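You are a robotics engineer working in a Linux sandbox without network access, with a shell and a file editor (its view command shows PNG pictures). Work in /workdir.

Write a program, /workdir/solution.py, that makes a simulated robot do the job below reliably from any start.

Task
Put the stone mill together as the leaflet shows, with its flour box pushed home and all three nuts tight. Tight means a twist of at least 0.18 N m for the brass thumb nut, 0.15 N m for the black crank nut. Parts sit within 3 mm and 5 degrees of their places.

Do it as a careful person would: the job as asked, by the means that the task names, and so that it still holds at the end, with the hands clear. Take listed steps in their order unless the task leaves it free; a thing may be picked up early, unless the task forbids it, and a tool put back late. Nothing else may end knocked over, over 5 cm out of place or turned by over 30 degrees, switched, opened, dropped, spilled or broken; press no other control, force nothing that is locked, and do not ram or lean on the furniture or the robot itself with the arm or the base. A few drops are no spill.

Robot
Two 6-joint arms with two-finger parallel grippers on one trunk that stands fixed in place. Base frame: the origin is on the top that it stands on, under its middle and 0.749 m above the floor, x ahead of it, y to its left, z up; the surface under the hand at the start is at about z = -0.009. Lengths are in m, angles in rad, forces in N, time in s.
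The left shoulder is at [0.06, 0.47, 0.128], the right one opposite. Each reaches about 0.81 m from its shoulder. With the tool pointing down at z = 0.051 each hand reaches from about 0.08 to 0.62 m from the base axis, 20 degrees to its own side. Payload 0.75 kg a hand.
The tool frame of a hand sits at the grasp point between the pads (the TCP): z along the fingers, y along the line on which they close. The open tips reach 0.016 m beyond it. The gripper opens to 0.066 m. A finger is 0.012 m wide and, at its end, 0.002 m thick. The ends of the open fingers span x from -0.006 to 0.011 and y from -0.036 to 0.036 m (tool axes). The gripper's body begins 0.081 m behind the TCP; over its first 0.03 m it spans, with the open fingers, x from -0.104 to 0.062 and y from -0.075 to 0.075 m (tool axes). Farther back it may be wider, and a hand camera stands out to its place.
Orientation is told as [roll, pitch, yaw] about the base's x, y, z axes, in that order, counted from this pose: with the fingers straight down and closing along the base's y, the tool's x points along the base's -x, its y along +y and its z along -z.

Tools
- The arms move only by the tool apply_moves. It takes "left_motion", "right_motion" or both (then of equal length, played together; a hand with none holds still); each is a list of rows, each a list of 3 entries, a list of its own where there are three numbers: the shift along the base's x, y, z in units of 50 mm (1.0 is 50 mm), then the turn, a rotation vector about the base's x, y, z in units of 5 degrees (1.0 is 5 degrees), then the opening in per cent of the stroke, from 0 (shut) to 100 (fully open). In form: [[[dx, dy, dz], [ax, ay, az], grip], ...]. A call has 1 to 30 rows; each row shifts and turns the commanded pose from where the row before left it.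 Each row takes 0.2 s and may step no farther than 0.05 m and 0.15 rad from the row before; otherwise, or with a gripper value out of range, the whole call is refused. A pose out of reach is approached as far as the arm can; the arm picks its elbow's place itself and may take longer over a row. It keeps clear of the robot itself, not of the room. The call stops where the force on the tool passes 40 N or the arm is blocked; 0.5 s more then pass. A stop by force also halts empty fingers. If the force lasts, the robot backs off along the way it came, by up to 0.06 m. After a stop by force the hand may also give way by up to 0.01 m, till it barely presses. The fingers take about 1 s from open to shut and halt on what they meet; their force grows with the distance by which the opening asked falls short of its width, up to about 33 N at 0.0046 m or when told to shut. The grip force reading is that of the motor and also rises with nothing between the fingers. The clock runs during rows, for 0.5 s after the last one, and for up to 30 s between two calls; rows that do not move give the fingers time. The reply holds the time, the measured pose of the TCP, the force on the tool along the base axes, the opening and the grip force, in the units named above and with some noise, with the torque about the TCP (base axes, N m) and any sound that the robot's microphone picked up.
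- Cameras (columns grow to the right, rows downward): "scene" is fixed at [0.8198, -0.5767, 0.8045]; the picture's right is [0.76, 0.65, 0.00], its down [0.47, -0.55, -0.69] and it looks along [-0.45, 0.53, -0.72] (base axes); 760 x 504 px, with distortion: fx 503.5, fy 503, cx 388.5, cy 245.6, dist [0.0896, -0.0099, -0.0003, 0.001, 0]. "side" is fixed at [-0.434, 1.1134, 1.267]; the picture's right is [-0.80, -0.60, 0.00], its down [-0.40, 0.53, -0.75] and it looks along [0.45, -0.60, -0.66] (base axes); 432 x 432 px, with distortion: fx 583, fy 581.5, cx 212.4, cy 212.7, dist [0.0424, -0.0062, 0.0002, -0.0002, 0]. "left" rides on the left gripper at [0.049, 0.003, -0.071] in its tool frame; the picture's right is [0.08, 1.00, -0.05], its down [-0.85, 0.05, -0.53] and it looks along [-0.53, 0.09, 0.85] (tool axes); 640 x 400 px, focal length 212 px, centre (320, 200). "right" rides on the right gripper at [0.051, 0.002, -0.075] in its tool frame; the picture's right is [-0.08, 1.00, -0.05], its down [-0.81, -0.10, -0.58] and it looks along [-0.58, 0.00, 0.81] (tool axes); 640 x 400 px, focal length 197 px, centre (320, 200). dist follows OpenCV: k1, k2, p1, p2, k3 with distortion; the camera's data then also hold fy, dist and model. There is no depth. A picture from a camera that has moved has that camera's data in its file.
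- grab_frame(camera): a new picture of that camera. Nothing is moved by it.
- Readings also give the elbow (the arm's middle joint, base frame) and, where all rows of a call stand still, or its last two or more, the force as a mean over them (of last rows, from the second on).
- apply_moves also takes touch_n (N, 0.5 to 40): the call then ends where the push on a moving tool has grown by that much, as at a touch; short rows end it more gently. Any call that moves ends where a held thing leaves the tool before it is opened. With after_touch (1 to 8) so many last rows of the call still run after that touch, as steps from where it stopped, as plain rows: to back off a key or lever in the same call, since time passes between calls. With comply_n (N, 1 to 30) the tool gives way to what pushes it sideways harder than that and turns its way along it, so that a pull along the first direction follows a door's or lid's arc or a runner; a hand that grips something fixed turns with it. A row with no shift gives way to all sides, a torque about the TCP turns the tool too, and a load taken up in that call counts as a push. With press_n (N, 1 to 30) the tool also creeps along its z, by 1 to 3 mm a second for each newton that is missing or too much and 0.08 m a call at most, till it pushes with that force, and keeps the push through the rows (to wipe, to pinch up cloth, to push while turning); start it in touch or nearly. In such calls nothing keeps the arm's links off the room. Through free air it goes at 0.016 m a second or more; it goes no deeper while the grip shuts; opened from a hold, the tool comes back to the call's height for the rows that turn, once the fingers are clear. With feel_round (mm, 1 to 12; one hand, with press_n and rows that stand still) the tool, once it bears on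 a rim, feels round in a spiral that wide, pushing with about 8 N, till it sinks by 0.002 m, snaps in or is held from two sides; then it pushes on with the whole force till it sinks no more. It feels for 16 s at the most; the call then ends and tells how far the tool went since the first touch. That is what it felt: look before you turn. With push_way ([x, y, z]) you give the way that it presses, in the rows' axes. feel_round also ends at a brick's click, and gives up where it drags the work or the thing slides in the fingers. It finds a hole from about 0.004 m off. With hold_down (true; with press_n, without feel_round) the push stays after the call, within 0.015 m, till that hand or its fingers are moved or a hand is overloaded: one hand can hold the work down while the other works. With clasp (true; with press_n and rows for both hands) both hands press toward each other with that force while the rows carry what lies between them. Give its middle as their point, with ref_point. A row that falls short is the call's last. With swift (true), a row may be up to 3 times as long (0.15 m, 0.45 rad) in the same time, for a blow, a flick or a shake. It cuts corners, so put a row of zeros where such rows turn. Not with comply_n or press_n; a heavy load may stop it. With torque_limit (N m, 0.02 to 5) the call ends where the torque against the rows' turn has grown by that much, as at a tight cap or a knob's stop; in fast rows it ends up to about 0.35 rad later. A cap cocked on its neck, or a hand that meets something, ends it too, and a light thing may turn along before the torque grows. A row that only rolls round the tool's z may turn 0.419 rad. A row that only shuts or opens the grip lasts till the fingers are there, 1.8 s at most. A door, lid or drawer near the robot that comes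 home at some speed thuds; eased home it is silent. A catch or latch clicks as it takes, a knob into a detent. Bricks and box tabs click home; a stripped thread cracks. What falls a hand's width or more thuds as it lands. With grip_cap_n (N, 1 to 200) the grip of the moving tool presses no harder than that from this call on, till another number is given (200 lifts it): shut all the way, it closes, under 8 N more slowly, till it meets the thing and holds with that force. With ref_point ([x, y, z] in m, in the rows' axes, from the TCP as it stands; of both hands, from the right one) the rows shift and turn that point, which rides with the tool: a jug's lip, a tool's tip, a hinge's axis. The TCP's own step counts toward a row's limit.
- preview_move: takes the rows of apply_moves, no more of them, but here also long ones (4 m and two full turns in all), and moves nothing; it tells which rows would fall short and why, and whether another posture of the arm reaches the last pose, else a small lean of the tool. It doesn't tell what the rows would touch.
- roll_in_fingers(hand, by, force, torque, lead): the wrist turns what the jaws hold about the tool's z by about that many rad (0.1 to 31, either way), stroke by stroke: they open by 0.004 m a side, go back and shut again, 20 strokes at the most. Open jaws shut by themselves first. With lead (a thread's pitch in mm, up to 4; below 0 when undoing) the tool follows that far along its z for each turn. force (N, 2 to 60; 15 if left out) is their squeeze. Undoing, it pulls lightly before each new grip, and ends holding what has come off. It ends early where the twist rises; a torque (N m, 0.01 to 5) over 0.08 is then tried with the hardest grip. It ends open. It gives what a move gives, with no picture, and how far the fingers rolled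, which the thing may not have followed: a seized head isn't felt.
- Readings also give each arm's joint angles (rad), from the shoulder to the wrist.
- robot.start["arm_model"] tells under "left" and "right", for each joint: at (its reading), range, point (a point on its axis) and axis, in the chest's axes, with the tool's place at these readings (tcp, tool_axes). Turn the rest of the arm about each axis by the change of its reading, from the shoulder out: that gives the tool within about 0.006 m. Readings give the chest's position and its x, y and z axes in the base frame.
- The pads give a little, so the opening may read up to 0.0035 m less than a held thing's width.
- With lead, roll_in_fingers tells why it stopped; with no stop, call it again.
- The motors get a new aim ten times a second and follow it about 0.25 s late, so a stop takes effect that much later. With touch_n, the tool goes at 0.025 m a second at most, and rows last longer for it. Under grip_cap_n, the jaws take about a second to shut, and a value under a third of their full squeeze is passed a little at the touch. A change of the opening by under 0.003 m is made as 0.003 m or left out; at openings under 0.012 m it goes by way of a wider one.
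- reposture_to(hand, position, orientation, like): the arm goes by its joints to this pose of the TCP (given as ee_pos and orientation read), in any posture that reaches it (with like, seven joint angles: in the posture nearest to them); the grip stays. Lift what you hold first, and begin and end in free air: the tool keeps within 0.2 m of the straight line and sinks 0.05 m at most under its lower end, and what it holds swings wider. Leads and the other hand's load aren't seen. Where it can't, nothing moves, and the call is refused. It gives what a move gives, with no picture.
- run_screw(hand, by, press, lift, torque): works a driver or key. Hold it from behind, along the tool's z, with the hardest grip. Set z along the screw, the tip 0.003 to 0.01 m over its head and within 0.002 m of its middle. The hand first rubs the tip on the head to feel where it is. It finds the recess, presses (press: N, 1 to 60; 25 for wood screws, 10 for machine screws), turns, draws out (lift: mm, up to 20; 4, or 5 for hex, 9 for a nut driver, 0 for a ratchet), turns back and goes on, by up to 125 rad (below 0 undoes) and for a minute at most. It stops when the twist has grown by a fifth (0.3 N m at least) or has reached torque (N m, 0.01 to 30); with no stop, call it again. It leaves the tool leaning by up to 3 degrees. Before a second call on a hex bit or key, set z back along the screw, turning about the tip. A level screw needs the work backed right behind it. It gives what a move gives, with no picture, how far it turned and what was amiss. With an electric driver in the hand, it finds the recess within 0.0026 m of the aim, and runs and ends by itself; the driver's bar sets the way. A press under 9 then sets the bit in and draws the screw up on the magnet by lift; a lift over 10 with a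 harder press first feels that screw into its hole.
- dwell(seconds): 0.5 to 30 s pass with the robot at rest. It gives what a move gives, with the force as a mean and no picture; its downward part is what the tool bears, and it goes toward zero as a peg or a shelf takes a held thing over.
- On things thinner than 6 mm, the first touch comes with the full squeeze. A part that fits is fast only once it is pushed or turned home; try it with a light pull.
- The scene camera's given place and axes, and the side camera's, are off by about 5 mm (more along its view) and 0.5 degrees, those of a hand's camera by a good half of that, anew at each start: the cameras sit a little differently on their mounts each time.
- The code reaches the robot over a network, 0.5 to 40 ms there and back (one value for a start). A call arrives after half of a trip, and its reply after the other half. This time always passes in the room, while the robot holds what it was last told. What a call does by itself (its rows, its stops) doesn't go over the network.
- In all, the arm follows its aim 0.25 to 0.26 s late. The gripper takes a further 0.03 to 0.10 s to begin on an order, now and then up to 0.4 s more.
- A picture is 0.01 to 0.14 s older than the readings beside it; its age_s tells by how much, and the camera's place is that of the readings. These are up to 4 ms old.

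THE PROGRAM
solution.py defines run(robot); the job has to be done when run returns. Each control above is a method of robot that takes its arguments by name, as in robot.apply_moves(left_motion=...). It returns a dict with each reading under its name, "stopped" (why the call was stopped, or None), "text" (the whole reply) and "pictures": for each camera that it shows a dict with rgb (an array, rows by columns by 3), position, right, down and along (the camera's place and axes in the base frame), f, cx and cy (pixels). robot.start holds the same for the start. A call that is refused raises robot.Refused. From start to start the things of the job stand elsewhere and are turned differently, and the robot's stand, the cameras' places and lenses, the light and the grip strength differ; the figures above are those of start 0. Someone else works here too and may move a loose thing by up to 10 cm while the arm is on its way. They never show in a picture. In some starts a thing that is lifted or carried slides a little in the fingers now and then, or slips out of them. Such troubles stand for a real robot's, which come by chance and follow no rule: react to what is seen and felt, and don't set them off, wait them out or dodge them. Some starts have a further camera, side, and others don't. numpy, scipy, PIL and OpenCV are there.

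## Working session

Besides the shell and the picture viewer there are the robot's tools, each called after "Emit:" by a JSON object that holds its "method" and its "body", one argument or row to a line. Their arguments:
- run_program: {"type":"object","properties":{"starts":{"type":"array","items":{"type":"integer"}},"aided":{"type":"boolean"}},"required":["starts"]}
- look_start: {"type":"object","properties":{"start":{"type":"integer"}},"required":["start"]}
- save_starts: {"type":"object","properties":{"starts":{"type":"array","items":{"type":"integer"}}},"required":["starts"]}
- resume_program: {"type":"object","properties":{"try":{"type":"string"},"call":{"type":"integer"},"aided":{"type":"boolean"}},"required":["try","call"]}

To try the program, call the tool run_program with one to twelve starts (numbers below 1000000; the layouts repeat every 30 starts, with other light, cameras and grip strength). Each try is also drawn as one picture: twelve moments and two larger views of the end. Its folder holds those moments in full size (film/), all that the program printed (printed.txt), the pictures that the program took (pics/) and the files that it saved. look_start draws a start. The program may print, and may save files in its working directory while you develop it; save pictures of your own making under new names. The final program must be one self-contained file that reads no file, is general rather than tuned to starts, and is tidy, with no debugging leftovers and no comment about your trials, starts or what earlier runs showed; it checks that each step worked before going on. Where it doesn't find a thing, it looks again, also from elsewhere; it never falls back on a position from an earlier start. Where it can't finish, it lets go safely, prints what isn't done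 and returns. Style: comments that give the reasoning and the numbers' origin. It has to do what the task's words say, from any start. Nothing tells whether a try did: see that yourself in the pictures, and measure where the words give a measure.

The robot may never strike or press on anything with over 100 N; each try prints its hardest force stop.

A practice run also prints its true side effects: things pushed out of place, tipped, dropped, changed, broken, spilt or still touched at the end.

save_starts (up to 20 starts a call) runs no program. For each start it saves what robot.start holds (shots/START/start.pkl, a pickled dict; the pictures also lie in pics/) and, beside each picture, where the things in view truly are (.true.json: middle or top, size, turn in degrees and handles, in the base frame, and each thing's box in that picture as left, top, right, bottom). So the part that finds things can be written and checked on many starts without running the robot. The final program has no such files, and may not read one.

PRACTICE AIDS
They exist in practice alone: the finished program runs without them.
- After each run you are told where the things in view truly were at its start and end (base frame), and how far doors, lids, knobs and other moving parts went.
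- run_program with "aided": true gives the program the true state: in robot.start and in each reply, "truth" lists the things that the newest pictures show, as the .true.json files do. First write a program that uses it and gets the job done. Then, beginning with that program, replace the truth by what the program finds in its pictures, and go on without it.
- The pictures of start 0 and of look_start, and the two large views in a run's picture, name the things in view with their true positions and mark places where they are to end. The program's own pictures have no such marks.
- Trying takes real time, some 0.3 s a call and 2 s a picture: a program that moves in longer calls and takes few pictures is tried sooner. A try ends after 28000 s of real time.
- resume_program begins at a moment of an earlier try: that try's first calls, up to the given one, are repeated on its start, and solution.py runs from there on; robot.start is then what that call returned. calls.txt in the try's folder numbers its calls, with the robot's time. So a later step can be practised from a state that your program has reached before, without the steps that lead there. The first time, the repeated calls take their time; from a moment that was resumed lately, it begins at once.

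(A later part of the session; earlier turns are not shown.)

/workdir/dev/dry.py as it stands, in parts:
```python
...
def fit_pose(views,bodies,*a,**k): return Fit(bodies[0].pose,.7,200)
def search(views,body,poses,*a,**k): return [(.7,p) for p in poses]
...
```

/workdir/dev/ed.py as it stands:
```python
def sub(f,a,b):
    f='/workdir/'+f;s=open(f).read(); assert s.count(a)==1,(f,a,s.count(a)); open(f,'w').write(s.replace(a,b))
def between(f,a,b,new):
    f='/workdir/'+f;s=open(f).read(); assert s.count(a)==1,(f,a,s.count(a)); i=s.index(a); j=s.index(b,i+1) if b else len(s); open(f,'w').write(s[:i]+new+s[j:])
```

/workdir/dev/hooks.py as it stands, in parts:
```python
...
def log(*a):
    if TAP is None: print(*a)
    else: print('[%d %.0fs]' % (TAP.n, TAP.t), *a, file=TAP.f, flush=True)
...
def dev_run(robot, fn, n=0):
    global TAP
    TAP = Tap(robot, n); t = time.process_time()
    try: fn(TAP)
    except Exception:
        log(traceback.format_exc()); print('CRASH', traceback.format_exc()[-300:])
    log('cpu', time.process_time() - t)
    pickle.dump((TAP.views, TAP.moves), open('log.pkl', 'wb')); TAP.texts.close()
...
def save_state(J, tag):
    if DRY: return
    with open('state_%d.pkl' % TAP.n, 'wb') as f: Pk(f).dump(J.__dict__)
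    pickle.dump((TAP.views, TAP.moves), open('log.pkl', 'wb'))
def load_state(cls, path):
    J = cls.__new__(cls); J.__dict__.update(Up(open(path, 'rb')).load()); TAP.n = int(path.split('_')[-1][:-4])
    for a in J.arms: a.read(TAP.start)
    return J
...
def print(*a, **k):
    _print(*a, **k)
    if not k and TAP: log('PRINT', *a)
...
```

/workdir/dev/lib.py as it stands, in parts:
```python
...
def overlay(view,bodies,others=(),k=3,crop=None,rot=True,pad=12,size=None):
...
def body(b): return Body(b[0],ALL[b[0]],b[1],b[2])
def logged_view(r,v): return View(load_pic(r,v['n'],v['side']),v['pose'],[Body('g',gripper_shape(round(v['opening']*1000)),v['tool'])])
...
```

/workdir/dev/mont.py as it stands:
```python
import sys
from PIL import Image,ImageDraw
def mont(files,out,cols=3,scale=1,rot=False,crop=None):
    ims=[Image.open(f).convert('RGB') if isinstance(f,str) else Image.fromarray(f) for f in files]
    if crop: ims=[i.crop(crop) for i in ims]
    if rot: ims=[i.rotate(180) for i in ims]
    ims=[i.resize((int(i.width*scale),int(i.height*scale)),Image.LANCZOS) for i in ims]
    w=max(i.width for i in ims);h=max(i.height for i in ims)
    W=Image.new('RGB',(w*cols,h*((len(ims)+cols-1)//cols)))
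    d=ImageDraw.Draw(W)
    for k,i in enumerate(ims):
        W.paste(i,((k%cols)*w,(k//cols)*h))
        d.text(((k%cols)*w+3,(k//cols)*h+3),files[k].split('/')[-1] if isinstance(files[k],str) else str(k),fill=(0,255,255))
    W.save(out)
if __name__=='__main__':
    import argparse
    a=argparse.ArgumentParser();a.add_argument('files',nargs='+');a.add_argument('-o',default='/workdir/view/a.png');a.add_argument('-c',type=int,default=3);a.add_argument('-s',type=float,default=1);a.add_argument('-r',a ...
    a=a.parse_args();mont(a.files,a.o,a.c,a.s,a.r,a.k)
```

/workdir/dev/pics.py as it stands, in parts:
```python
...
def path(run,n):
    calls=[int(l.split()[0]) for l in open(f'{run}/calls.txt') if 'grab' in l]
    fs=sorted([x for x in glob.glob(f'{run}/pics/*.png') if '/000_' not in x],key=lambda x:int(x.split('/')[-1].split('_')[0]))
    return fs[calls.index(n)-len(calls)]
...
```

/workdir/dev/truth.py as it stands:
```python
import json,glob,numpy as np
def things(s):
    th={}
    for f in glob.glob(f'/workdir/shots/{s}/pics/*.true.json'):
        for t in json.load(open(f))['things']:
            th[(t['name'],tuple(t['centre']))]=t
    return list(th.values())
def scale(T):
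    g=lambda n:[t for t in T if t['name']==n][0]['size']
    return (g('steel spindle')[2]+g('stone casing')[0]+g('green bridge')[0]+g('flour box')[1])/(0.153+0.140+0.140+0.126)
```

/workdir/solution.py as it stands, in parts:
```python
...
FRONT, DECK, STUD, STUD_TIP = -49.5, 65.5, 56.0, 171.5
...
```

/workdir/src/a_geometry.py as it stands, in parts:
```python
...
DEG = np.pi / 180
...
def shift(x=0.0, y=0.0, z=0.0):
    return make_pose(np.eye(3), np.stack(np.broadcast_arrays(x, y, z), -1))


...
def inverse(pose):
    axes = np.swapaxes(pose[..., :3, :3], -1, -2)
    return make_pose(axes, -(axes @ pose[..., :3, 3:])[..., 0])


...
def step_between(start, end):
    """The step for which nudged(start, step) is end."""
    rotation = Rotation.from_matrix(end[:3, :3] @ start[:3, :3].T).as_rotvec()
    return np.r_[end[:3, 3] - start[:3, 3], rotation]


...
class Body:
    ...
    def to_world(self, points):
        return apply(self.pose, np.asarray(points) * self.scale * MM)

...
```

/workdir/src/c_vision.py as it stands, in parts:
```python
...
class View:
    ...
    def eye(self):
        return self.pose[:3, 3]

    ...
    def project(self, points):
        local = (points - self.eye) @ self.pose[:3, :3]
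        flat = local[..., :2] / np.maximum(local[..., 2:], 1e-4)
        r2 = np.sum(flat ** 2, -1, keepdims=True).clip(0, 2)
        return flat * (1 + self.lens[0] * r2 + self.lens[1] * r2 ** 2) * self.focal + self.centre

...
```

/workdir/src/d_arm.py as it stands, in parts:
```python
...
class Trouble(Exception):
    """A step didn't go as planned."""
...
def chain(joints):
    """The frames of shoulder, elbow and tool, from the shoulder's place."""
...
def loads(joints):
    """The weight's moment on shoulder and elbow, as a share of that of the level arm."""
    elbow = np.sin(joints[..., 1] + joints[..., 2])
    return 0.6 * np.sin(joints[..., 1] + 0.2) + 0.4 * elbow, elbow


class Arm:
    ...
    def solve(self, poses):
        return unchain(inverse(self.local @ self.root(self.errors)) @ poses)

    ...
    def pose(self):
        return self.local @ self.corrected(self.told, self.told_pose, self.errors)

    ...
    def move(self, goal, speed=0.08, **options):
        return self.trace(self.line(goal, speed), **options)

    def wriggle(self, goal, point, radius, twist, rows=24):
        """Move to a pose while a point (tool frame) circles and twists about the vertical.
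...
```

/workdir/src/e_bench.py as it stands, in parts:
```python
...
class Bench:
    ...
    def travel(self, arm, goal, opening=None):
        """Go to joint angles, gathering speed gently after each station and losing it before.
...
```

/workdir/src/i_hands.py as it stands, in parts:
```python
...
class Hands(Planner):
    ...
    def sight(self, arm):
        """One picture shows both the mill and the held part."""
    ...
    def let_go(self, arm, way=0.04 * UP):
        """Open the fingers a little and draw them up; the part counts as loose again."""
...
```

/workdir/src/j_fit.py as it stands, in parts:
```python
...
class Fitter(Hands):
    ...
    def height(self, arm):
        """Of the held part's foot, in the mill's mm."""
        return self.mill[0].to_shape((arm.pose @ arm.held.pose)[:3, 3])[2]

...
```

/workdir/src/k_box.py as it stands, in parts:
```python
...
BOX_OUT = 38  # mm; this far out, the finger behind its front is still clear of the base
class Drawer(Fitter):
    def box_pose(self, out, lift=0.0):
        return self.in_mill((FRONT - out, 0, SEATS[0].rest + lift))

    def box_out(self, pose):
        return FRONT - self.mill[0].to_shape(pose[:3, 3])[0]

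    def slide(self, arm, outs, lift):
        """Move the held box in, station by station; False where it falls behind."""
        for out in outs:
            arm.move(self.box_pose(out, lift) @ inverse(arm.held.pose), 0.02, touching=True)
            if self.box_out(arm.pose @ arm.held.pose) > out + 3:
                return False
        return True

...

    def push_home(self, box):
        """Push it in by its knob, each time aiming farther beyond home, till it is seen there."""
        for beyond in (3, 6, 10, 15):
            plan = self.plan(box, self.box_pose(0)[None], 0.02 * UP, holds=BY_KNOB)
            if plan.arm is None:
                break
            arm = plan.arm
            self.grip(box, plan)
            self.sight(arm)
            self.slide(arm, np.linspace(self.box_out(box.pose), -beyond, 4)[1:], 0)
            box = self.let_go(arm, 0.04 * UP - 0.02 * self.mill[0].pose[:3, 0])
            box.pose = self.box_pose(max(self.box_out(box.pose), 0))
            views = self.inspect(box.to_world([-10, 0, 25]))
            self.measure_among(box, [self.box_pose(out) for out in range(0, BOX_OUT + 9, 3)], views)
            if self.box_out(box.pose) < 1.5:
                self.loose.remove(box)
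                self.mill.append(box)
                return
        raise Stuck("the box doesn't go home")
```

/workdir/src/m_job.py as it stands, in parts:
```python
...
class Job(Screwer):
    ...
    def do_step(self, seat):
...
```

```bash
cd /workdir; cat > /tmp/q.py <<'E'
import sys; sys.path.insert(0,'/workdir/dev')
from lib import *
ims=[]
for s,n in (('146',156),('137',380),('122',150)):
    r='/workdir/runs/023_start'+s
    V,_=pickle.load(open(r+'/log.pkl','rb'));b=body(V[-1]['mill'][0]);v=next(v for v in V if v['n']==n);W=logged_view(r,v)
    b.pose=fit_pose([W],[b],[.003]*3+[.01]*3).pose
    P=W.project(b.to_world([[FRONT,-55,0],[FRONT,55,0],[FRONT,-55,60],[FRONT,55,60]]));c=P.mean(0).astype(int);h=int(np.ptp(P,axis=0).max()/2)+3
    crop=(max(c[0]-h,0),max(c[1]-h*3//4,0),c[0]+h,c[1]+h*3//4)
    ims.append(overlay(W,[],crop=crop,size=700));ims.append(overlay(W,[b],crop=crop,size=700))
mont(ims,'/workdir/view/a.png',2)
E
python /tmp/q.py; cat dev/stiff.py
```

```text
from lib import *
X=[]
for r in glob.glob('runs/018_*/log.pkl'):
    V,M=pickle.load(open(r,'rb'))
    for m in M:
        q=m['q1'];P=chain(q)[2];J=np.array([step_between(P,chain(q+1e-5*e)[2])/1e-5 for e in np.eye(6)])
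        X.append(np.r_[J@np.r_[m['F'],m['T']],m['l1'],loads(q),m['side']=='left'])
X=np.array(X)
for j in range(6):
    A=np.c_[X[:,6+j],X[:,12:14],np.ones(len(X))];w=np.ones(len(X))
    for _ in range(10):
        B=np.c_[X[:,j],X[:,12:14],np.ones(len(X))]
        c=np.linalg.lstsq(B*w[:,None],X[:,6+j]*w,rcond=None)[0];e=B@c-X[:,6+j];w=1/np.sqrt(1+(e/np.median(abs(e))/2)**2)
    print(j,'K %.1f'%(-1/c[0]),c[1:]*1000,'res mrad %.2f'%(np.median(abs(e))*1480),'tau pct',np.percentile(X[:,j],[2,15,50,85,98]))
```

View /workdir/view/a.png

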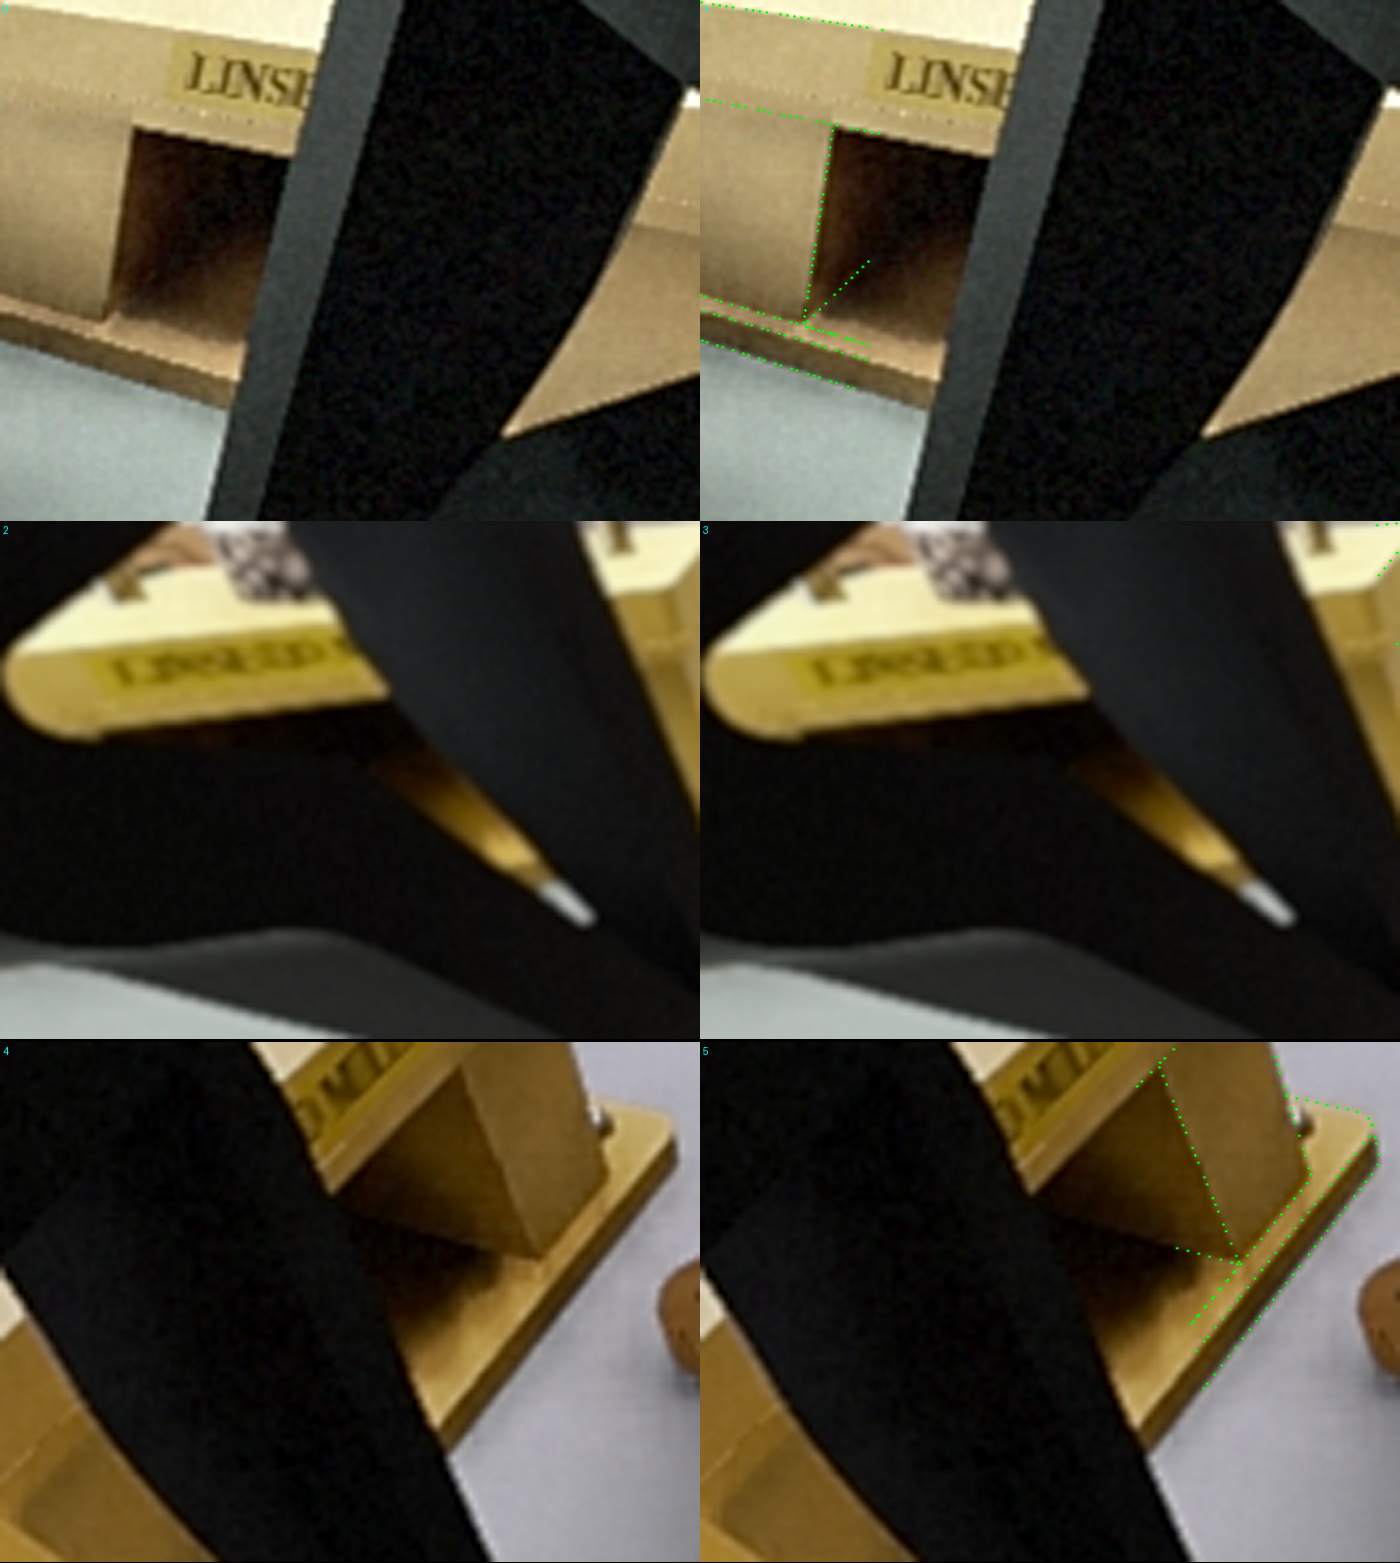

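```bash
cd /workdir; cat > /tmp/q.py <<'E'
import sys; sys.path.insert(0,'/workdir/dev')
from lib import *
def jac(q):
    P=chain(q)[2];return np.array([step_between(P,chain(q+1e-5*e)[2])/1e-5 for e in np.eye(6)])
for s in ('122','124','132','140','144'):
  V,M=pickle.load(open(f'runs/023_start{s}/log.pkl','rb'))
  for side in ('left','right'):
    X=np.array([np.r_[jac(m['q1'])@np.r_[m['F'],m['T']],m['l1'],loads(m['q1'])] for m in M if m['side']==side and m['ok']])
    o=[]
    for j in range(6):
        w=np.ones(len(X))
        for _ in range(10):
            B=np.c_[X[:,6+j],X[:,12:14],np.ones(len(X))]
            c=np.linalg.lstsq(B*w[:,None],X[:,j]*w,rcond=None)[0];e=B@c-X[:,j];w=1/np.sqrt(1+(e/np.median(abs(e))/3)**2)
        o.append('%5.0f(%.2f)'%(-c[0],np.median(abs(e))*1.48))
    print(s,side,len(X),*o)
V,M=pickle.load(open(f'runs/023_start122/log.pkl','rb'))
for m in M:
    if 230<=m['n']<=265:
        q=m['q1'];print(m['n'],'q',((q-M0)*1000).round() if m['n']>230 else (M0:=q),'lead',(m['l1']*1000).round(),'tau',(jac(q)@np.r_[m['F'],m['T']]).round(1),np.round(m['F']),m['w'])
E
python /tmp/q.py
```

```text
122 left 243     0(0.39)    -1(1.60)     2(4.14)    58(0.44)    -3(2.06)     0(0.05)
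122 right 525    51(0.39)    86(1.82)   355(1.75)   -11(0.25)   -65(1.31)    -0(0.04)
124 left 650    71(0.42)    51(1.26)   318(1.81)   -18(0.30)   -43(1.85)    -0(0.05)
124 right 170     9(0.42)    92(1.59)   265(1.47)   -20(0.36)     2(1.02)    -2(0.06)
132 left 631    62(0.44)    58(1.95)   283(2.24)   -14(0.28)   -55(1.43)    -0(0.05)
132 right 172    34(0.60)    61(2.03)   309(1.67)    -0(0.29)   -30(2.05)     1(0.06)
140 left 735    57(0.38)    82(1.31)   268(1.57)     1(0.27)    12(1.02)    -0(0.05)
140 right 295     2(0.78)    -3(1.38)     4(5.68)     0(0.25)   -15(3.62)    -0(0.04)
144 left 118   158(0.59)    -2(1.08)     3(3.99)    -0(0.32)    -6(2.38)     0(0.05)
144 right 115    28(0.33)    41(1.78)   288(1.76)    -5(0.24)   -14(1.59)     1(0.04)
230 q [-1.34  0.72  1.1  -0.09  0.98  0.25] lead [  0. -10.   2.  -3.  -9.   2.] tau [-0.4 -2.6 -1.8 -0.2 -0.3 -0. ] [-0. -2.  5.] 0.0117
232 q [ 17.   7. -17.  -9.  -4.  22.] lead [ -0.  -8. -11.   4.  -6.  -1.] tau [-0.5  0.4  2.4 -0.1  2.1 -0. ] [-3.  9.  1.] 0.0117
233 q [15.  6. -5. -5. -6. 19.] lead [ -4. -31.  -5.   6.  10.  -7.] tau [ 0.9 -1.5 -4.2  0.2 -3.2  0.1] [  5. -14.   0.] 0.0117
234 q [ 14.   7. -14.  -1.   4.  19.] lead [ -4. -36. -12.   2.  -0.  -7.] tau [0.3 4.2 4.2 0.2 1.6 0. ] [-1.  9. -6.] 0.0117
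235 q [ 21.  15. -30. -13.   7.  35.] lead [ 9. -9. -7.  3. -7.  1.] tau [-2.2  1.8  5.9 -0.4  4.1  0. ] [-9. 22. -1.] 0.0117
237 q [-5.  1.  1.  3. -3. -6.] lead [ -3. -52.  -7.   5.   4.  -7.] tau [ 0.8  1.9 -2.6  0.1 -3.   0. ] [  5. -16.  -6.] 0.0117
239 q [ 14.   6. -10.  -6.   4.  14.] lead [  2.  -5. -18.   2.   6.   1.] tau [-0.8  2.8  6.3 -0.1  4.  -0. ] [-6. 22. -2.] 0.0117
240 q [ 14.   6. -12.  -2.   5.   9.] lead [  2.  -4. -17.   4.   4.  -2.] tau [-0.5  2.1  5.4 -0.1  3.6 -0. ] [-5. 19. -1.] 0.0117
241 q [ 26.  13. -20.  -7.   9.  25.] lead [  4.  -2. -23.  -2.   9.   5.] tau [-1.2  1.9  5.3 -0.2  3.6 -0. ] [-6. 19. -1.] 0.0117
242 q [ 42.  22. -38.  -7.  17.  38.] lead [  4.  -3. -22.  -7.  10.   9.] tau [-0.4  2.3  6.2  0.1  4.1 -0. ] [-7. 23. -2.] 0.0117
243 q [ 51.  42. -83. -35.  56.  56.] lead [ 25.  -3. -14.   9.  -9.  25.] tau [-4.4  1.4  7.  -1.   5.5 -0.3] [-15.  28.   1.] 0.0117
245 q [ 32.   8. -16.  24.   6.  25.] lead [-40. -64.   7. -18.  -2. -21.] tau [ 7.   1.9 -5.8  1.8 -5.5  0.3] [ 20. -29.  -7.] 0.0117
247 q [ 24.   6. -23.  52.  18. -14.] lead [-29. -60. -17. -11.  11. -28.] tau [4.5 7.8 4.2 1.2 0.2 0.3] [  8.   1. -14.] 0.0121
248 q [ 22.   6. -24.  60.  19. -23.] lead [-30. -55. -17. -22.  11. -21.] tau [ 4.6  5.6  2.1  1.6 -0.6  0.4] [  9.  -3. -10.] 0.0125
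249 q [ 21.   7. -30.  61.  25. -26.] lead [-31. -43. -10. -26.   5. -18.] tau [6.2 3.9 2.  1.8 0.1 0.3] [11.  1. -7.] 0.0125
250 q [ 21.   7. -30.  61.  25. -26.] lead [-31. -50.   6. -28.  -2. -18.] tau [ 5.7  1.2 -4.   1.8 -4.   0.4] [ 15. -19.  -5.] 0.0125
251 q [ 21.   7. -22.  59.  17. -25.] lead [-31. -53.  -0. -28.   3. -19.] tau [ 5.1  0.4 -6.4  1.6 -5.3  0.4] [ 16. -29.  -4.] 0.0125
252 q [ 24.  15. -35.  44.  27.  -4.] lead [-20.  -8. -15. -20.   4. -12.] tau [2.7 2.3 5.8 1.1 4.  0.3] [-0. 21. -1.] 0.0121
253 q [ 29.  22. -49.  26.  41.   7.] lead [  5.  -7. -16.  -7.  -2.  -6.] tau [-0.7  2.6  6.5  0.1  4.3  0.2] [-7. 23. -2.] 0.0117
254 q [ 38.  43. -92.  -3.  71.  23.] lead [ 27.  -9.  -9.  11. -13.  13.] tau [-4.8  1.5  7.1 -1.1  5.6 -0.1] [-15.  28.   1.] 0.0117
256 q [ 25.  23. -56.  39.  56.   0.] lead [-47. -65.   2. -19.   6. -25.] tau [ 7.   3.6 -2.2  1.9 -3.7  0.3] [ 16. -16.  -9.] 0.0117
258 q [ 17.  34. -77.  66.  77. -32.] lead [-32. -11. -15.  -8.   9. -33.] tau [4.9 3.8 6.1 1.4 3.5 0.3] [ 4. 21. -5.] 0.0121
259 q [ 15.  34. -79.  73.  79. -41.] lead [-30. -51.  -4. -22.   8. -24.] tau [ 5.   3.2 -1.8  1.4 -3.1  0.4] [ 13. -14.  -8.] 0.0121
260 q [ 15.  34. -78.  72.  79. -38.] lead [-31. -59.   2. -21.   8. -27.] tau [ 4.7  3.1 -2.4  1.3 -3.7  0.4] [ 13. -17.  -8.] 0.0121
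261 q [ 14.  32. -73.  73.  80. -38.] lead [-30. -58.  -2. -22.   7. -28.] tau [ 5.1  1.4 -5.4  1.6 -5.5  0.4] [ 16. -26.  -6.] 0.0121
262 q [ 14.  31. -73.  73.  82. -38.] lead [-30. -57. -16. -22.   5. -28.] tau [ 5.2  4.7 -0.   1.6 -1.8  0.4] [ 12. -11.  -9.] 0.0125
263 q [ 16.  41. -92.  64.  94. -35.] lead [-18. -12. -11. -18.  -3. -15.] tau [2.7 3.1 6.6 1.  4.3 0.3] [-1. 24. -3.] 0.0121
264 q [  23.   46. -103.   39.   97.  -15.] lead [  5.  -8. -17.   2.  -8.  -6.] tau [-1.9  2.7  7.  -0.3  5.1  0.1] [-9. 25. -1.] 0.0117
```

```bash
cd /workdir; cat > /tmp/q.py <<'E'
import sys; sys.path.insert(0,'/workdir/dev')
from lib import *
def jac(q):
    P=chain(q)[2];return np.array([step_between(P,chain(q+1e-5*e)[2])/1e-5 for e in np.eye(6)])
for s,side in (('122','right'),('122','left'),('124','left'),('132','left'),('132','right'),('140','left'),('123','right')):
  V,M=pickle.load(open(f'runs/023_start{s}/log.pkl','rb'))
  M=[m for m in M if m['side']==side and m['ok'] and not m['k'].get('touching')]
  Js=[jac(m['q1']) for m in M]
  for mode in ('pinv','three'):
    A=[];b=[]
    for m,J in zip(M,Js):
        P=np.linalg.pinv(J[:,:3]*(np.r_[1,1,1,0,0,0][:,None] if mode=='three' else 1));L=loads(m['q1'])
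        A.append(np.c_[-P*m['l1'],P[:,1]*L[0],P[:,1]*L[1],P[:,2]*L[1],np.eye(3)]);b.append(m['F'])
    A=np.vstack(A);b=np.concatenate(b);w=np.ones(len(b))
    for _ in range(10):
        c=np.linalg.lstsq(A*w[:,None],b*w,rcond=None)[0];e=A@c-b;w=1/np.sqrt(1+(e/np.median(abs(e))/3)**2)
    print(s,side,mode,len(M),c.round(1),'res %.2f of %.2f'%(np.median(abs(e))*1.48,np.median(abs(b))*1.48))
E
python /tmp/q.py
```

```text
122 right pinv 304 [ 92.4 114.  479.8 135.2 176.5  -0.    0.2   0.8  -1.4  -0.1   0.2   7. ] res 3.09 of 7.40
122 right three 304 [ 30.3  96.6 220.7  -0.    0.    0.    0.6   0.1  -0.1   0.2   0.3   6.5] res 3.70 of 7.40
122 left pinv 174 [ -6.   70.9  98.7 156.7 292.7  -0.    4.9   0.9   3.3   1.9  -0.4  11.6] res 5.36 of 6.96
122 left three 174 [  4.4  89.4 -36.    0.    0.    0.    3.8   0.5   3.5   1.9  -0.6   9.6] res 5.96 of 6.96
124 left pinv 376 [101.  129.4 425.2 213.5 125.9  -0.   -0.8   1.   -1.    0.1  -0.4   6.3] res 3.30 of 6.81
124 left three 376 [ 36.9 113.  177.1   0.   -0.    0.    0.4   0.7   0.8   0.2  -0.4   7.1] res 3.24 of 6.81
132 left pinv 368 [ 59.5 112.2 441.2 145.1 195.    0.   -0.3   1.1  -1.    0.3  -0.2   6.9] res 3.89 of 7.77
132 left three 368 [ 18.2  95.4 161.5  -0.   -0.    0.    1.4   0.5   1.1   0.6  -0.4   8.1] res 4.57 of 7.77
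132 right pinv 132 [ 24.4 126.8 396.8  -7.7 163.4  -0.   -5.1   0.1  -3.3   0.1   0.   -2.5] res 3.05 of 6.73
132 right three 132 [ 14.  119.4 195.   -0.   -0.    0.   -3.4   0.3  -0.9   0.1  -0.    0.3] res 3.55 of 6.73
140 left pinv 413 [ 56.1 114.4 376.6  73.9 153.5  -0.    0.4   1.2   0.3   0.5  -0.5   8.2] res 2.60 of 4.59
140 left three 413 [ 30.7 100.1 162.    0.    0.    0.    0.5   0.6   0.9   0.4  -0.3   7.2] res 2.85 of 4.59
123 right pinv 337 [ 85.7 127.8 469.4 135.2 145.2   0.   -0.5   1.2  -0.5   0.4   0.1   6.9] res 3.49 of 6.81
123 right three 337 [ 37.5 109.7 182.3   0.    0.    0.    0.1   0.8   0.9   0.5   0.4   6.9] res 3.81 of 6.81
```

```bash
cd /workdir; cat dev/ed.py dev/build.sh; cat dev/x_one.py; ls runs/023_start122/state* runs/023_start144/state* runs/023_start140/state* runs/023_start129/state* | tr '\n' ' '; for s in 122 123 128; do echo "== $s"; awk '/===== bush/{p=1} /===== bed/{p=0} p' runs/023_start$s/out.log | grep -E "REACH|PRINT|EASE|SEEN|IDENT|WAYUP|spot" | cut -c1-150 | head -22; done
```

```text
def sub(f,a,b):
    f='/workdir/'+f;s=open(f).read(); assert s.count(a)==1,(f,a,s.count(a)); open(f,'w').write(s.replace(a,b))
def between(f,a,b,new):
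    f='/workdir/'+f;s=open(f).read(); assert s.count(a)==1,(f,a,s.count(a)); i=s.index(a); j=s.index(b,i+1) if b else len(s); open(f,'w').write(s[:i]+new+s[j:])
#!/bin/bash
# build.sh [dev file]: without argument the final program
cd /workdir
if [ -z "$1" ]; then cat src/*.py > solution.py; else cat src/*.py dev/hooks.py "$@" > solution.py; fi
python -c "import solution"
def main(tap):
    J = begin(Fitter, tap)
    for seat in SEATS[1:10]:
        rise = (J.top_gate(seat) - seat.place[2]) * MM * J.scale + HOVER
        G = alike(seat.name, J.in_mill(seat.place, seat.yaw))
        plan, part = min([(J.plan(b, G, rise), b) for b in J.loose if b.name == seat.name], key=lambda p: p[0].cost); arm = plan.arm
        log('=====', seat.name, plan.cost, arm.side, lean(plan.grasp) / DEG)
        J.take(part, plan)
        J.put_on(seat, plan)
        p = J.let_go(arm, plan.width, 0.04); J.mill.append(p.at(plan.goal))
        V = J.inspect(arm, J.mill[-1].middle)
        if J.fitted('spindle'): J.measure_spindle(V)
        p = J.mill[-1]; f = fit_pose(V, [p], [.002] * 3 + [.03] * 3, J.mill[:-1]); log('DONE', seat.name, '%.2f' % f.support, in_mill(J, f.pose), true_in_mill(J, seat.name))
        for v in V: note(v, J.mill[1:], 'done', J.mill[:1])
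        save_state(J, seat.name)
def run(robot): dev_run(robot, main)
runs/023_start122/state_147.pkl runs/023_start122/state_406.pkl runs/023_start122/state_506.pkl runs/023_start122/state_536.pkl runs/023_start122/state_571.pkl runs/023_start122/state_673.pkl runs/023_start122/state_718.pkl runs/023_start122/state_749.pkl runs/023_start122/state_796.pkl runs/023_start122/state_828.pkl runs/023_start122/state_878.pkl runs/023_start122/state_989.pkl runs/023_start129/state_147.pkl runs/023_start140/state_1007.pkl runs/023_start140/state_1209.pkl runs/023_start140/state_1327.pkl runs/023_start140/state_1365.pkl runs/023_start140/state_147.pkl runs/023_start140/state_447.pkl runs/023_start140/state_622.pkl runs/023_start140/state_658.pkl runs/023_start140/state_701.pkl runs/023_start140/state_789.pkl runs/023_start140/state_830.pkl runs/023_start140/state_857.pkl runs/023_start140/state_888.pkl runs/023_start140/state_961.pkl runs/023_start144/state_152.pkl == 122
[406 766s] REACH bush right cost 4.0 tilt 10 w 19 [298.    51.    -5.07] -> [ 330.44 -116.19   46.59]
[411 780s]   spot bush sup 0.65 n 181 [-0.  -0.1 -1.2 -0.  -0.  -1. ] z -1.2 
[413 782s]   spot bush sup 0.63 n 217 [-0.   0.4  0.7 -0.   0.  -0.3] z -0.4 
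[468 879s]  EASE bush False 41 [-1.1 -0.5 69.9  0.3 -0.1 59.9] [([1.6, 1.2, 71.5], -82, 1)]
[469 880s] PRINT At the bush: the bush doesn't go on.
[477 894s] REACH bush right cost 3.2 tilt 0 w 19 [ 120.   -315.     -5.07] -> [ 330.44 -116.19   46.59]
[482 900s]   spot bush sup 0.58 n 174 [ 1.2  0.5 -1.4 -0.  -0.   0.8] z -1.4 
[484 901s]   spot bush sup 0.68 n 192 [ 0.1  0.4 -0.3  0.   0.  -0.5] z -1.8 
[503 929s]  EASE bush True 6 [  -0.    -0.    53.8    0.     0.2 -135. ] [([2.7, 1.2, 56.0], 82, 0)]
[506 932s]  SEEN bush 1 0.57 [  -0.3    0.    51.7    1.5   -1.2 -135. ] [([2.7, 2.2, 55.0], 81, 0)]
== 123
[330 637s] REACH bush left cost 5.2 tilt 30 w 19 [490.    26.    -6.47] -> [ 155.   -140.     -6.47]
[335 648s]   spot bush sup 0.81 n 173 [ 0.8  0.7 -3.   0.   0.   0. ] z -3.0 
[337 650s]   spot bush sup 0.77 n 209 [-0.3  0.  -1.5  0.   0.   0.2] z -4.5 
[350 668s] REACH bush right cost 3.5 tilt 10 w 19 [ 155.   -140.     -6.47] -> [391.01 -37.96  44.19]
[359 688s]   spot bush sup 0.58 n 173 [-1.2 -0.4 -1.4  0.  -0.  -0.9] z -1.4 
[361 689s]   spot bush sup 0.58 n 205 [-0.3 -0.  -0.4  0.  -0.   0.7] z -1.8 
[419 789s]  EASE bush False 43 [-0.1  0.  62.9  0.5 -1.  45. ] [([-3.2, 0.2, 64.9], 116, 1)]
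[420 790s] PRINT At the bush: the bush doesn't go on.
[428 805s] REACH bush right cost 4.0 tilt 0 w 19 [ 120.   -245.     -6.47] -> [391.01 -37.96  44.19]
[433 810s]   spot bush sup 0.63 n 184 [-1.2 -1.8 -1.6 -0.  -0.   0.5] z -1.6 
[435 812s]   spot bush sup 0.61 n 196 [ 0.1  0.2  0.5 -0.   0.  -0.5] z -1.1 
[453 840s]  EASE bush True 5 [  -0.2    0.2   55.5   -2.4    3.1 -104.8] [([-2.2, -0.9, 56.5], -35, 6)]
[456 843s]  SEEN bush 1 0.49 [  -0.1   -0.    53.2    0.9   -0.3 -104.7] [([-3.2, 0.2, 55.4], -35, 0)]
[467 865s]  SEEN bush 2 0.55 [   0.     0.    53.5   -0.5    0.2 -104.9] [([-3.2, 0.2, 55.4], -35, 0)]
== 128
[619 1122s] REACH bush right cost 3.7 tilt 10 w 19 [ 149.   -125.     -7.66] -> [357.69   8.94  42.86]
[623 1130s]   spot bush sup 0.75 n 189 [ 1.8  0.2 -3.1 -0.   0.  -0.2] z -3.1 
[625 1132s]   spot bush sup 0.74 n 220 [ 0.1 -0.3 -0.1 -0.  -0.  -0.9] z -3.1 
[680 1218s]  EASE bush False 40 [ -3.   -0.1  68.4  -0.3  -0.  -29.9] [([-5.5, -4.7, 70.6], 96, 1)]
[681 1219s] PRINT At the bush: the bush doesn't go on.
[689 1238s] REACH bush right cost 5.5 tilt 10 w 19 [ 190.   -280.     -7.66] -> [357.69   8.94  42.86]
[694 1247s]   spot bush sup 0.70 n 187 [-0.6 -0.1 -1.   0.   0.   6.3] z -1.0 
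[696 1248s]   spot bush sup 0.67 n 213 [-0.4 -0.1 -1.1  0.  -0.  -1.9] z -2.1 
[754 1342s]  EASE bush False 40 [  0.   -1.4  65.3  -0.   -0.2 -29.7] [([-1.3, -6.2, 67.4], 101, 1)]
[755 1344s] PRINT At the bush: the bush doesn't go on.
[763 1358s] REACH bush right cost 5.0 tilt -20 w 19 [ 190.   -280.     -7.66] -> [190.   105.    -7.66]
[768 1371s]   spot bush sup 0.75 n 170 [-0.2  2.1 -1.2  0.   0.   0.7] z -1.2 
[771 1373s]   spot bush sup 0.73 n 181 [ 0.1  0.2 -0.2  0.   0.   0.3] z -1.3 
[784 1389s] REACH bush left cost 3.8 tilt 10 w 19 [190.   105.    -7.66] -> [357.69   8.94  42.86]
[793 1409s]   spot bush sup 0.64 n 208 [-0.9 -2.1 -1.5 -0.   0.   0.9] z -1.5 
[795 1410s]   spot bush sup 0.60 n 234 [ 0.1  0.3 -0.3  0.   0.   0.2] z -1.8 
[803 1419s] PRINT At the bush: the bush slipped out of the fingers.
[823 1445s] IDENT 5 1/1 bush:43^180
[833 1472s] WAYUP bush [164.    66.     3.67] [ 0.  0. -1.] [([0.19, 0.102, 0.045], 87.0, 0, [0.034, 0.057])]
[833 1472s] REACH bush left cost 6.6 tilt 130 w 19 [164.  66.  15.] -> [223.03 408.84   1.78]
[838 1489s]   spot bush sup 0.65 n 145 [ 0.4 -0.  -1.5 -0.1  0.   0.5] z 21.1 
[840 1490s]   spot bush sup 0.57 n 139 [-0.1 -0.9  0.9 -0.   0.  -1.2] z 22.1 
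```

```bash
cd /workdir; for s in 122 128; do echo "== $s"; awk '/===== bush/{p=1} /EASE/{if(p)exit} p' runs/023_start$s/out.log | tail -n +9 | cut -c1-120 | head -30; done; ls runs/023_start122/ov | awk '$0>"0410" && $0<"0435"' | tr '\n' ' '; ls runs/023_start128/ov | awk '$0>"0620" && $0<"0650"' | tr '\n' ' '
```

```text
== 122
[419 786s]   hold sup 0.61 n 189 [0.  0.1 0.3 0.  0.1 0. ] w 17.9
[424 803s]   anchor [-0.2 -0.1  0.5 -0.1 -0.2 -0. ]
[424 803s]   hold sup 0.70 n 187 [-0.  -0.   0.1  0.   0.1 -0. ] w 17.9
[426 804s]   anchor [-0.2 -0.1 -0.6  0.3  0.  -0.1]
[426 804s]   hold sup 0.64 n 184 [ 0.1  0.  -0.4 -0.  -0.1  0.1] w 17.9
[428 808s]     to [-0.  64.4] err [-0.1  0.2 -1.1 -0.1 -0.   0.1] F [2. 3. 6.]
[429 811s]     to [-0.  59.3] err [ 0.1  0.4  3.9 -0.  -0.1  0. ] F [ 6.  7. 18.]
[430 812s]     to [-0.3 67.3] err [ 0.  -1.   0.5  0.1  0.1  0.1] F [-2.  0. -8.]
[431 812s]   anchor [-0.  -0.1 -0.7 -0.1  0.1  0.1]
[431 812s]   hold sup 0.58 n 189 [-0.4 -0.1 -0.1  0.  -1.3 -0. ] w 17.9
[432 815s]     to [-0.3 62.9] err [ 0.4 -0.5  2.2  0.  -0.1  0.1] F [ 9. 11. -2.]
[433 818s]     to [-0.3 60.9] err [ 1.  -1.2  2.8 -0.   0.1  0.1] F [-4. -3.  9.]
[434 821s]     to [-0.3 59.4] err [ 1.2 -0.9  4.2  0.  -0.1 -0. ] F [-3. -4. 12.]
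[435 822s]     to [ 0.  67.7] err [-0.8 -0.3  1.   0.2 -0.  -0. ] F [ -1.   0. -10.]
[436 822s]   anchor [-0.1 -0.1  0.7  0.  -0.  -0. ]
[436 822s]   hold sup 0.59 n 191 [-0.   0.   0.1  0.1 -0.   0. ] w 17.9
[437 825s]     to [ 0.  64.9] err [-0.3  0.1 -0.6 -0.1  0.1  0.1] F [-4. -3.  6.]
[438 828s]     to [ 0.  59.7] err [ 0.6  0.6  4.5  0.1 -0.2 -0.2] F [ 3.  5. 16.]
[439 829s]     to [ 0.4 68.4] err [ 0.2 -1.4 -1.9  0.   0.2  0.3] F [-4. -4. -8.]
[440 829s]   anchor [-0.   0.1 -0.1 -0.  -0.1 -0. ]
[440 829s]   hold sup 0.50 n 194 [ 0.7  0.2 -0.7 -0.4  0.9 -0. ] w 17.9
[441 832s]     to [ 0.4 62.3] err [-0.  -0.6  2.3  0.1 -0.1 -0.1] F [-12. -14.   1.]
[442 835s]     to [ 0.4 59.7] err [ 0.1 -0.4  4.7  0.1 -0.1 -0.1] F [-4. -6. 10.]
[443 836s]     to [-0.8 68.6] err [-0.4 -0.1  1.   0.2  0.  -0. ] F [-0.  0. -9.]
[444 836s]   anchor [ 0.1  0.1  0.2 -0.   0.  -0. ]
[444 836s]   hold sup 0.63 n 191 [-0.4 -0.2  0.3  0.1 -0.9 -0. ] w 17.9
[445 839s]     to [-0.8 64.3] err [ 0.3  0.3  1.3  0.3 -0.1  0.2] F [4. 6. 4.]
[446 842s]     to [-0.8 60.4] err [ 0.7  0.2  4.6  0.3 -0.2  0.1] F [ 2.  3. 15.]
[447 843s]     to [ 0.8 69.1] err [-0.7 -0.2 -1.5 -0.2  0.  -0.1] F [ -9. -10.  -3.]
[448 843s]   anchor [-0.1 -0.1 -0.1  0.   0.   0.1]
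== 128
[633 1139s]   hold sup 0.69 n 190 [ 0.5  0.  -1.5  0.  -0.8 -0. ] w 17.8
[637 1145s]   anchor [-0.1  0.   0.2  0.1 -0.1  0. ]
[637 1145s]   hold sup 0.62 n 187 [ 0.5  0.  -0.3 -0.   1.   0. ] w 17.8
[639 1146s]   anchor [-0.1  0.1  0.3 -0.1  0.1  0. ]
[639 1146s]   hold sup 0.62 n 187 [-0.   0.  -0.   0.1 -0.1  0. ] w 17.8
[641 1150s]     to [ 0.  63.5] err [-1.8  0.6  1.6 -0.  -0.1  0.1] F [-0.  1.  6.]
[642 1153s]     to [ 0.  61.2] err [-1.1  1.8  3.5  0.4 -0.  -0. ] F [10. 12. 13.]
[643 1154s]     to [-0.3 68.9] err [ 0.   0.6  1.   0.2  0.1 -0. ] F [-5. -5. -1.]
[644 1154s]   anchor [-0.  -0.1 -0.4  0.1 -0.   0. ]
[644 1154s]   hold sup 0.57 n 193 [ 0.3 -0.2 -0.5  0.6  0.2  0.1] w 17.8
[645 1158s]     to [-0.3 65.8] err [-1.4 -0.5 -0.1 -0.3  0.1  0.2] F [2. 3. 2.]
[646 1160s]     to [-0.3 61.4] err [-0.5 -0.4  1.2 -0.3 -0.1  0.1] F [-11. -16.  -1.]
[647 1164s]     to [-0.3 58.3] err [-0.1 -0.   4.2 -0.  -0.3 -0.2] F [ 4.  7. 13.]
[648 1164s]     to [-0.  66.8] err [-1.  -0.1 -1.7 -0.2  0.   0.2] F [-4. -4. -7.]
[649 1164s]   anchor [ 0.2 -0.2 -0.  -0.   0.  -0. ]
[649 1164s]   hold sup 0.56 n 197 [ 0.3 -0.1 -0.4  0.3  0.1  0.1] w 17.8
[650 1168s]     to [-0.  60.9] err [-0.4  0.4  2.4  0.  -0.2  0.1] F [14. 20.  3.]
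[651 1170s]     to [-0.  58.8] err [-0.5  0.3  4.5  0.1 -0.2  0.1] F [-3. -3.  8.]
[652 1171s]     to [ 0.5 67.6] err [-0.2  0.2 -1.3  0.   0.2 -0. ] F [-12. -16.  -4.]
[653 1171s]   anchor [-0.4  0.2 -0.3  0.  -0.  -0. ]
[653 1171s]   hold sup 0.58 n 197 [-0.3 -0.   0.   0.1 -0.7 -0. ] w 17.8
[654 1174s]     to [ 0.5 60.9] err [-0.5 -0.4  2.  -0.2  0.1  0.1] F [7. 9. 1.]
[655 1177s]     to [ 0.5 58.1] err [-0.7 -0.4  4.8 -0.2 -0.   0.2] F [ 4.  7. 10.]
[656 1178s]     to [-0.8 67.2] err [-0.6 -1.2 -2.1 -0.5  0.3 -0.2] F [ 8. 11. -4.]
[657 1178s]   anchor [ 0.  -0.1  0.4  0.1 -0.  -0. ]
[657 1178s]   hold sup 0.54 n 190 [ 0.5  0.1 -0.3 -0.2  0.8 -0. ] w 17.8
[658 1181s]     to [-0.8 60.6] err [-0.4  2.5  5.2  0.6 -0.2  0.1] F [-1. -1.  4.]
[659 1182s]     to [ 0.7 70.1] err [-2.6  1.  -1.5 -0.  -0.   0.3] F [-12. -15.  -4.]
[660 1182s]   anchor [ 0.3  0.1 -0.1 -0.1  0.   0.1]
[660 1182s]   hold sup 0.57 n 188 [-0.4  0.2  0.7 -0.4 -0.4 -0. ] w 17.8
0411spot.jpg 0413spot.jpg 0419hold.jpg 0424hold.jpg 0426hold.jpg 0431hold.jpg 0623spot.jpg 0625spot.jpg 0633hold.jpg 0637hold.jpg 0639hold.jpg 0644hold.jpg 0649hold.jpg 
```

```bash
cd /workdir; cat > dev/stats.py <<'E'
import re,glob,sys,numpy as np,collections
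np.set_printoptions(precision=1,suppress=True,linewidth=200)
Z=collections.defaultdict(list);E=collections.defaultdict(list)
num=lambda s:[float(x) for x in re.findall(r'-?\d+\.?\d*',s)]
for f in sorted(f for a in sys.argv[1:] for f in glob.glob(f'/workdir/runs/{a}*/out.log')):
    prev=None;tr=[];s=f.split('start')[1][:-8]
    for l in open(f):
        m=re.search(r'spot (.*) sup .* z (\S+)',l)
        if m:
            if prev==m[1] and abs(float(m[2]))<8: Z[m[1]].append(float(m[2]))
            prev=m[1]
        if 'REACH' in l: prev=None
        m=re.search(r' to \[(.*?)\] err \[(.*?)\]',l)
        if m: tr.append((num(m[1])[1],num(m[2])))
        if 'SLIDE' in l: tr=[]
        m=re.search(r'EASE (.*) (True|False|None) (\d+)',l)
        if m:
            c=[round(a[0]+a[1][2],1) for a,b in zip(tr,tr[1:]) if b[0]>a[0]+a[1][2]+2.5]
            E[m[1]].append('%s%s:%s>%.1f'%(s,{'True':'','False':'!','None':'?'}[m[2]],','.join(map(str,c)),tr[-1][0]+tr[-1][1][2] if tr else 0));tr=[]
for k,v in Z.items(): print(k,len(v),'z median %.1f sd %.1f'%(np.median(v),np.std(v)))
for k,v in E.items(): print(k,' | '.join(v))
E
python dev/stats.py 023
```

```text
thumb nut 16 z median -0.2 sd 1.1
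box 45 z median 5.0 sd 3.4
bush 18 z median -1.5 sd 2.3
bed 11 z median 0.1 sd 0.6
spindle 9 z median 3.3 sd 0.8
runner 11 z median -0.2 sd 0.5
casing 8 z median -0.2 sd 0.7
hopper 8 z median -0.1 sd 0.7
pillar 14 z median -2.7 sd 1.8
bridge 11 z median -1.4 sd 1.0
crank 5 z median 0.4 sd 0.5
crank nut 5 z median -0.3 sd 0.5
bush 120:62.5>53.8 | 122!:63.2,63.6,64.2,64.4,65.0,64.9,65.0,65.0,64.1,64.7>69.7 | 122:>53.5 | 123!:60.3,59.8,59.6,68.2,62.3,65.3,69.0,58.9,65.1,59.4>62.9 | 123:>51.8 | 124:>54.7 | 128!:64.7,62.5,63.3,62.9,65.8,64.8,64.9,64.9,64.6,64.9>68.3 | 128!:60.9,61.8,60.2,61.2,61.2,62.3,65.0,62.1,65.0,62.0>65.7 | 132:>52.9 | 137:>54.2 | 140:>53.9 | 146:>53.1
bed 120:>66.3 | 122:>66.0 | 123!:68.1,69.5,69.4,69.5,69.3,69.7,69.4,69.4,69.1,69.5>71.6 | 124:>65.9 | 132:>65.8 | 137!:70.6,70.0,70.3,70.5,70.4,70.4,70.2,69.5,69.1,69.2>70.8 | 140:68.2>66.9 | 146:>65.9
spindle 120:>55.7 | 122:>56.9 | 123:>55.9 | 124:>57.0 | 132:>57.2 | 137:89.8,81.7,81.5,79.7,78.9,72.7>55.1 | 140:>56.8 | 146:76.0,76.1>55.9
runner 122!:88.8,88.3,88.8,88.6,88.5,87.7,88.5,87.8,87.7,87.4>92.6 | 123:86.9,85.7,86.0,86.4,86.6,85.2>83.4 | 124:185.7>82.9 | 132:>83.2 | 137:88.3>81.9 | 140!:86.9,87.3,87.5,87.2,87.6,86.7,87.5,86.7,88.8,87.1>90.6
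casing 122:170.2>64.6 | 123:>65.2 | 124:156.8>65.9 | 132:>65.8 | 137:154.6,155.0>65.1 | 140:>64.1
hopper 122:>103.4 | 123:>102.8 | 124:>103.4 | 132:>102.8 | 137:>103.3 | 140:>102.9
pillar 122:>109.0 | 122:>108.4 | 123:>107.4 | 123:>108.8 | 124:>109.3 | 124:>107.7 | 132:>108.9 | 132:>107.2 | 137:166.8,166.4,159.0>108.1 | 137:167.1,167.3,106.9>106.8 | 140:>108.5 | 140:168.0>109.7
bridge 122:>153.2 | 123:>152.7 | 124:169.6,168.7,168.7,168.9>153.1 | 132:198.5,205.7,203.4,202.7,197.1>152.8 | 137:>153.9 | 140:>153.2
thumb nut 122:>171.5 | 122?:172.0,172.2,172.7,172.4,172.5,172.4,172.6,172.4>174.9 | 123:>170.6 | 123!:173.3,172.8,172.8,173.1,172.9,173.2,173.1,173.0,173.0,173.0>173.7 | 124:>171.0 | 124:>170.4 | 132:>171.4 | 132:>171.9 | 137!:171.9,172.1,172.1,172.2,172.4,172.4,172.6,172.6,172.0,171.8>172.3 | 137:173.4,173.6,172.0>171.7 | 140!:173.1,173.0,172.7,172.9,172.7,173.3,173.6,173.0,173.8,174.0>176.2 | 140:172.9,172.4,171.8>171.7 | 140:172.0>171.7
crank 123:>184.8 | 124:>184.7 | 132:>185.0 | 140:>186.0
crank nut 123:>202.1 | 124:>203.1 | 132:205.5>205.0 | 140:>203.4
```

```bash
cd /workdir; cat > /tmp/e.py <<'E'
import sys; sys.path.insert(0,'/workdir/dev')
from ed import *
between('src/k_box.py','    def slide(self','    def push_home','''    def slide(self, arm, end):
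        """Work the held box in or out till it stands out by so much; False if it sticks for good.
        The arm is softer across its reach than along it, so a long push turns into a side
        force that jams the box. Hence short steps, wriggling, and another line after each catch."""
        aside, catches = np.zeros(2), 0
        while catches < 10:
            before = self.box_out(arm.pose @ arm.held.pose)
            way = np.sign(end - before)
            out = before + way * min(9, abs(end - before) + 3)
            goal = self.box_pose(out, 0.8) @ shift(0, *aside) @ inverse(arm.held.pose)
            arm.wriggle(goal, arm.held.pose[:3, 3], 0.0015, 0.7 * DEG, 12)
            gone = way * (self.box_out(arm.pose @ arm.held.pose) - before)
            if gone > abs(end - before) - 1:
                return True
            if gone < 2:
                catches += 1
                aside = 0.0007 * catches ** 0.5 * np.array([np.cos(2.4 * catches), 0.6 * np.sin(2.4 * catches)])
                arm.move(self.box_pose(before - 4 * way, 0.8) @ shift(0, *aside) @ inverse(arm.held.pose), 0.02, touching=True)
                self.sight(arm)
        return False

    def slide_in(self, arm):
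        """The 92 mm long box has 2 mm of play sideways and in height."""
        def tool(out, lift):
            return self.box_pose(out, lift) @ inverse(arm.held.pose)

        self.travel(arm, arm.solve(tool(110, 30)))
        self.sight(arm)
        arm.move(tool(106, 6), 0.04)
        self.sight(arm)
        arm.move(tool(97, 1.5), 0.02)
        if not self.slide(arm, BOX_OUT):
            self.slide(arm, 100)
            raise Trouble("the box doesn't go in")
        return self.let_go(arm)

''')
sub('src/k_box.py',"self.slide(arm, np.linspace(self.box_out(box.pose), -beyond, 4)[1:], 0)","self.slide(arm, 0)")
E
python /tmp/e.py; cat > dev/x_box.py <<'E'
def main(tap):
    J = load_state(Job, '/workdir/runs/023_start122/state_147.pkl')
    J.do_step(J.todo[0]); J.todo.pop(0); save_state(J, 'end')
def run(robot): dev_run(robot, main)
E
dev/build.sh dev/x_box.py
```

```text
(no output)
```

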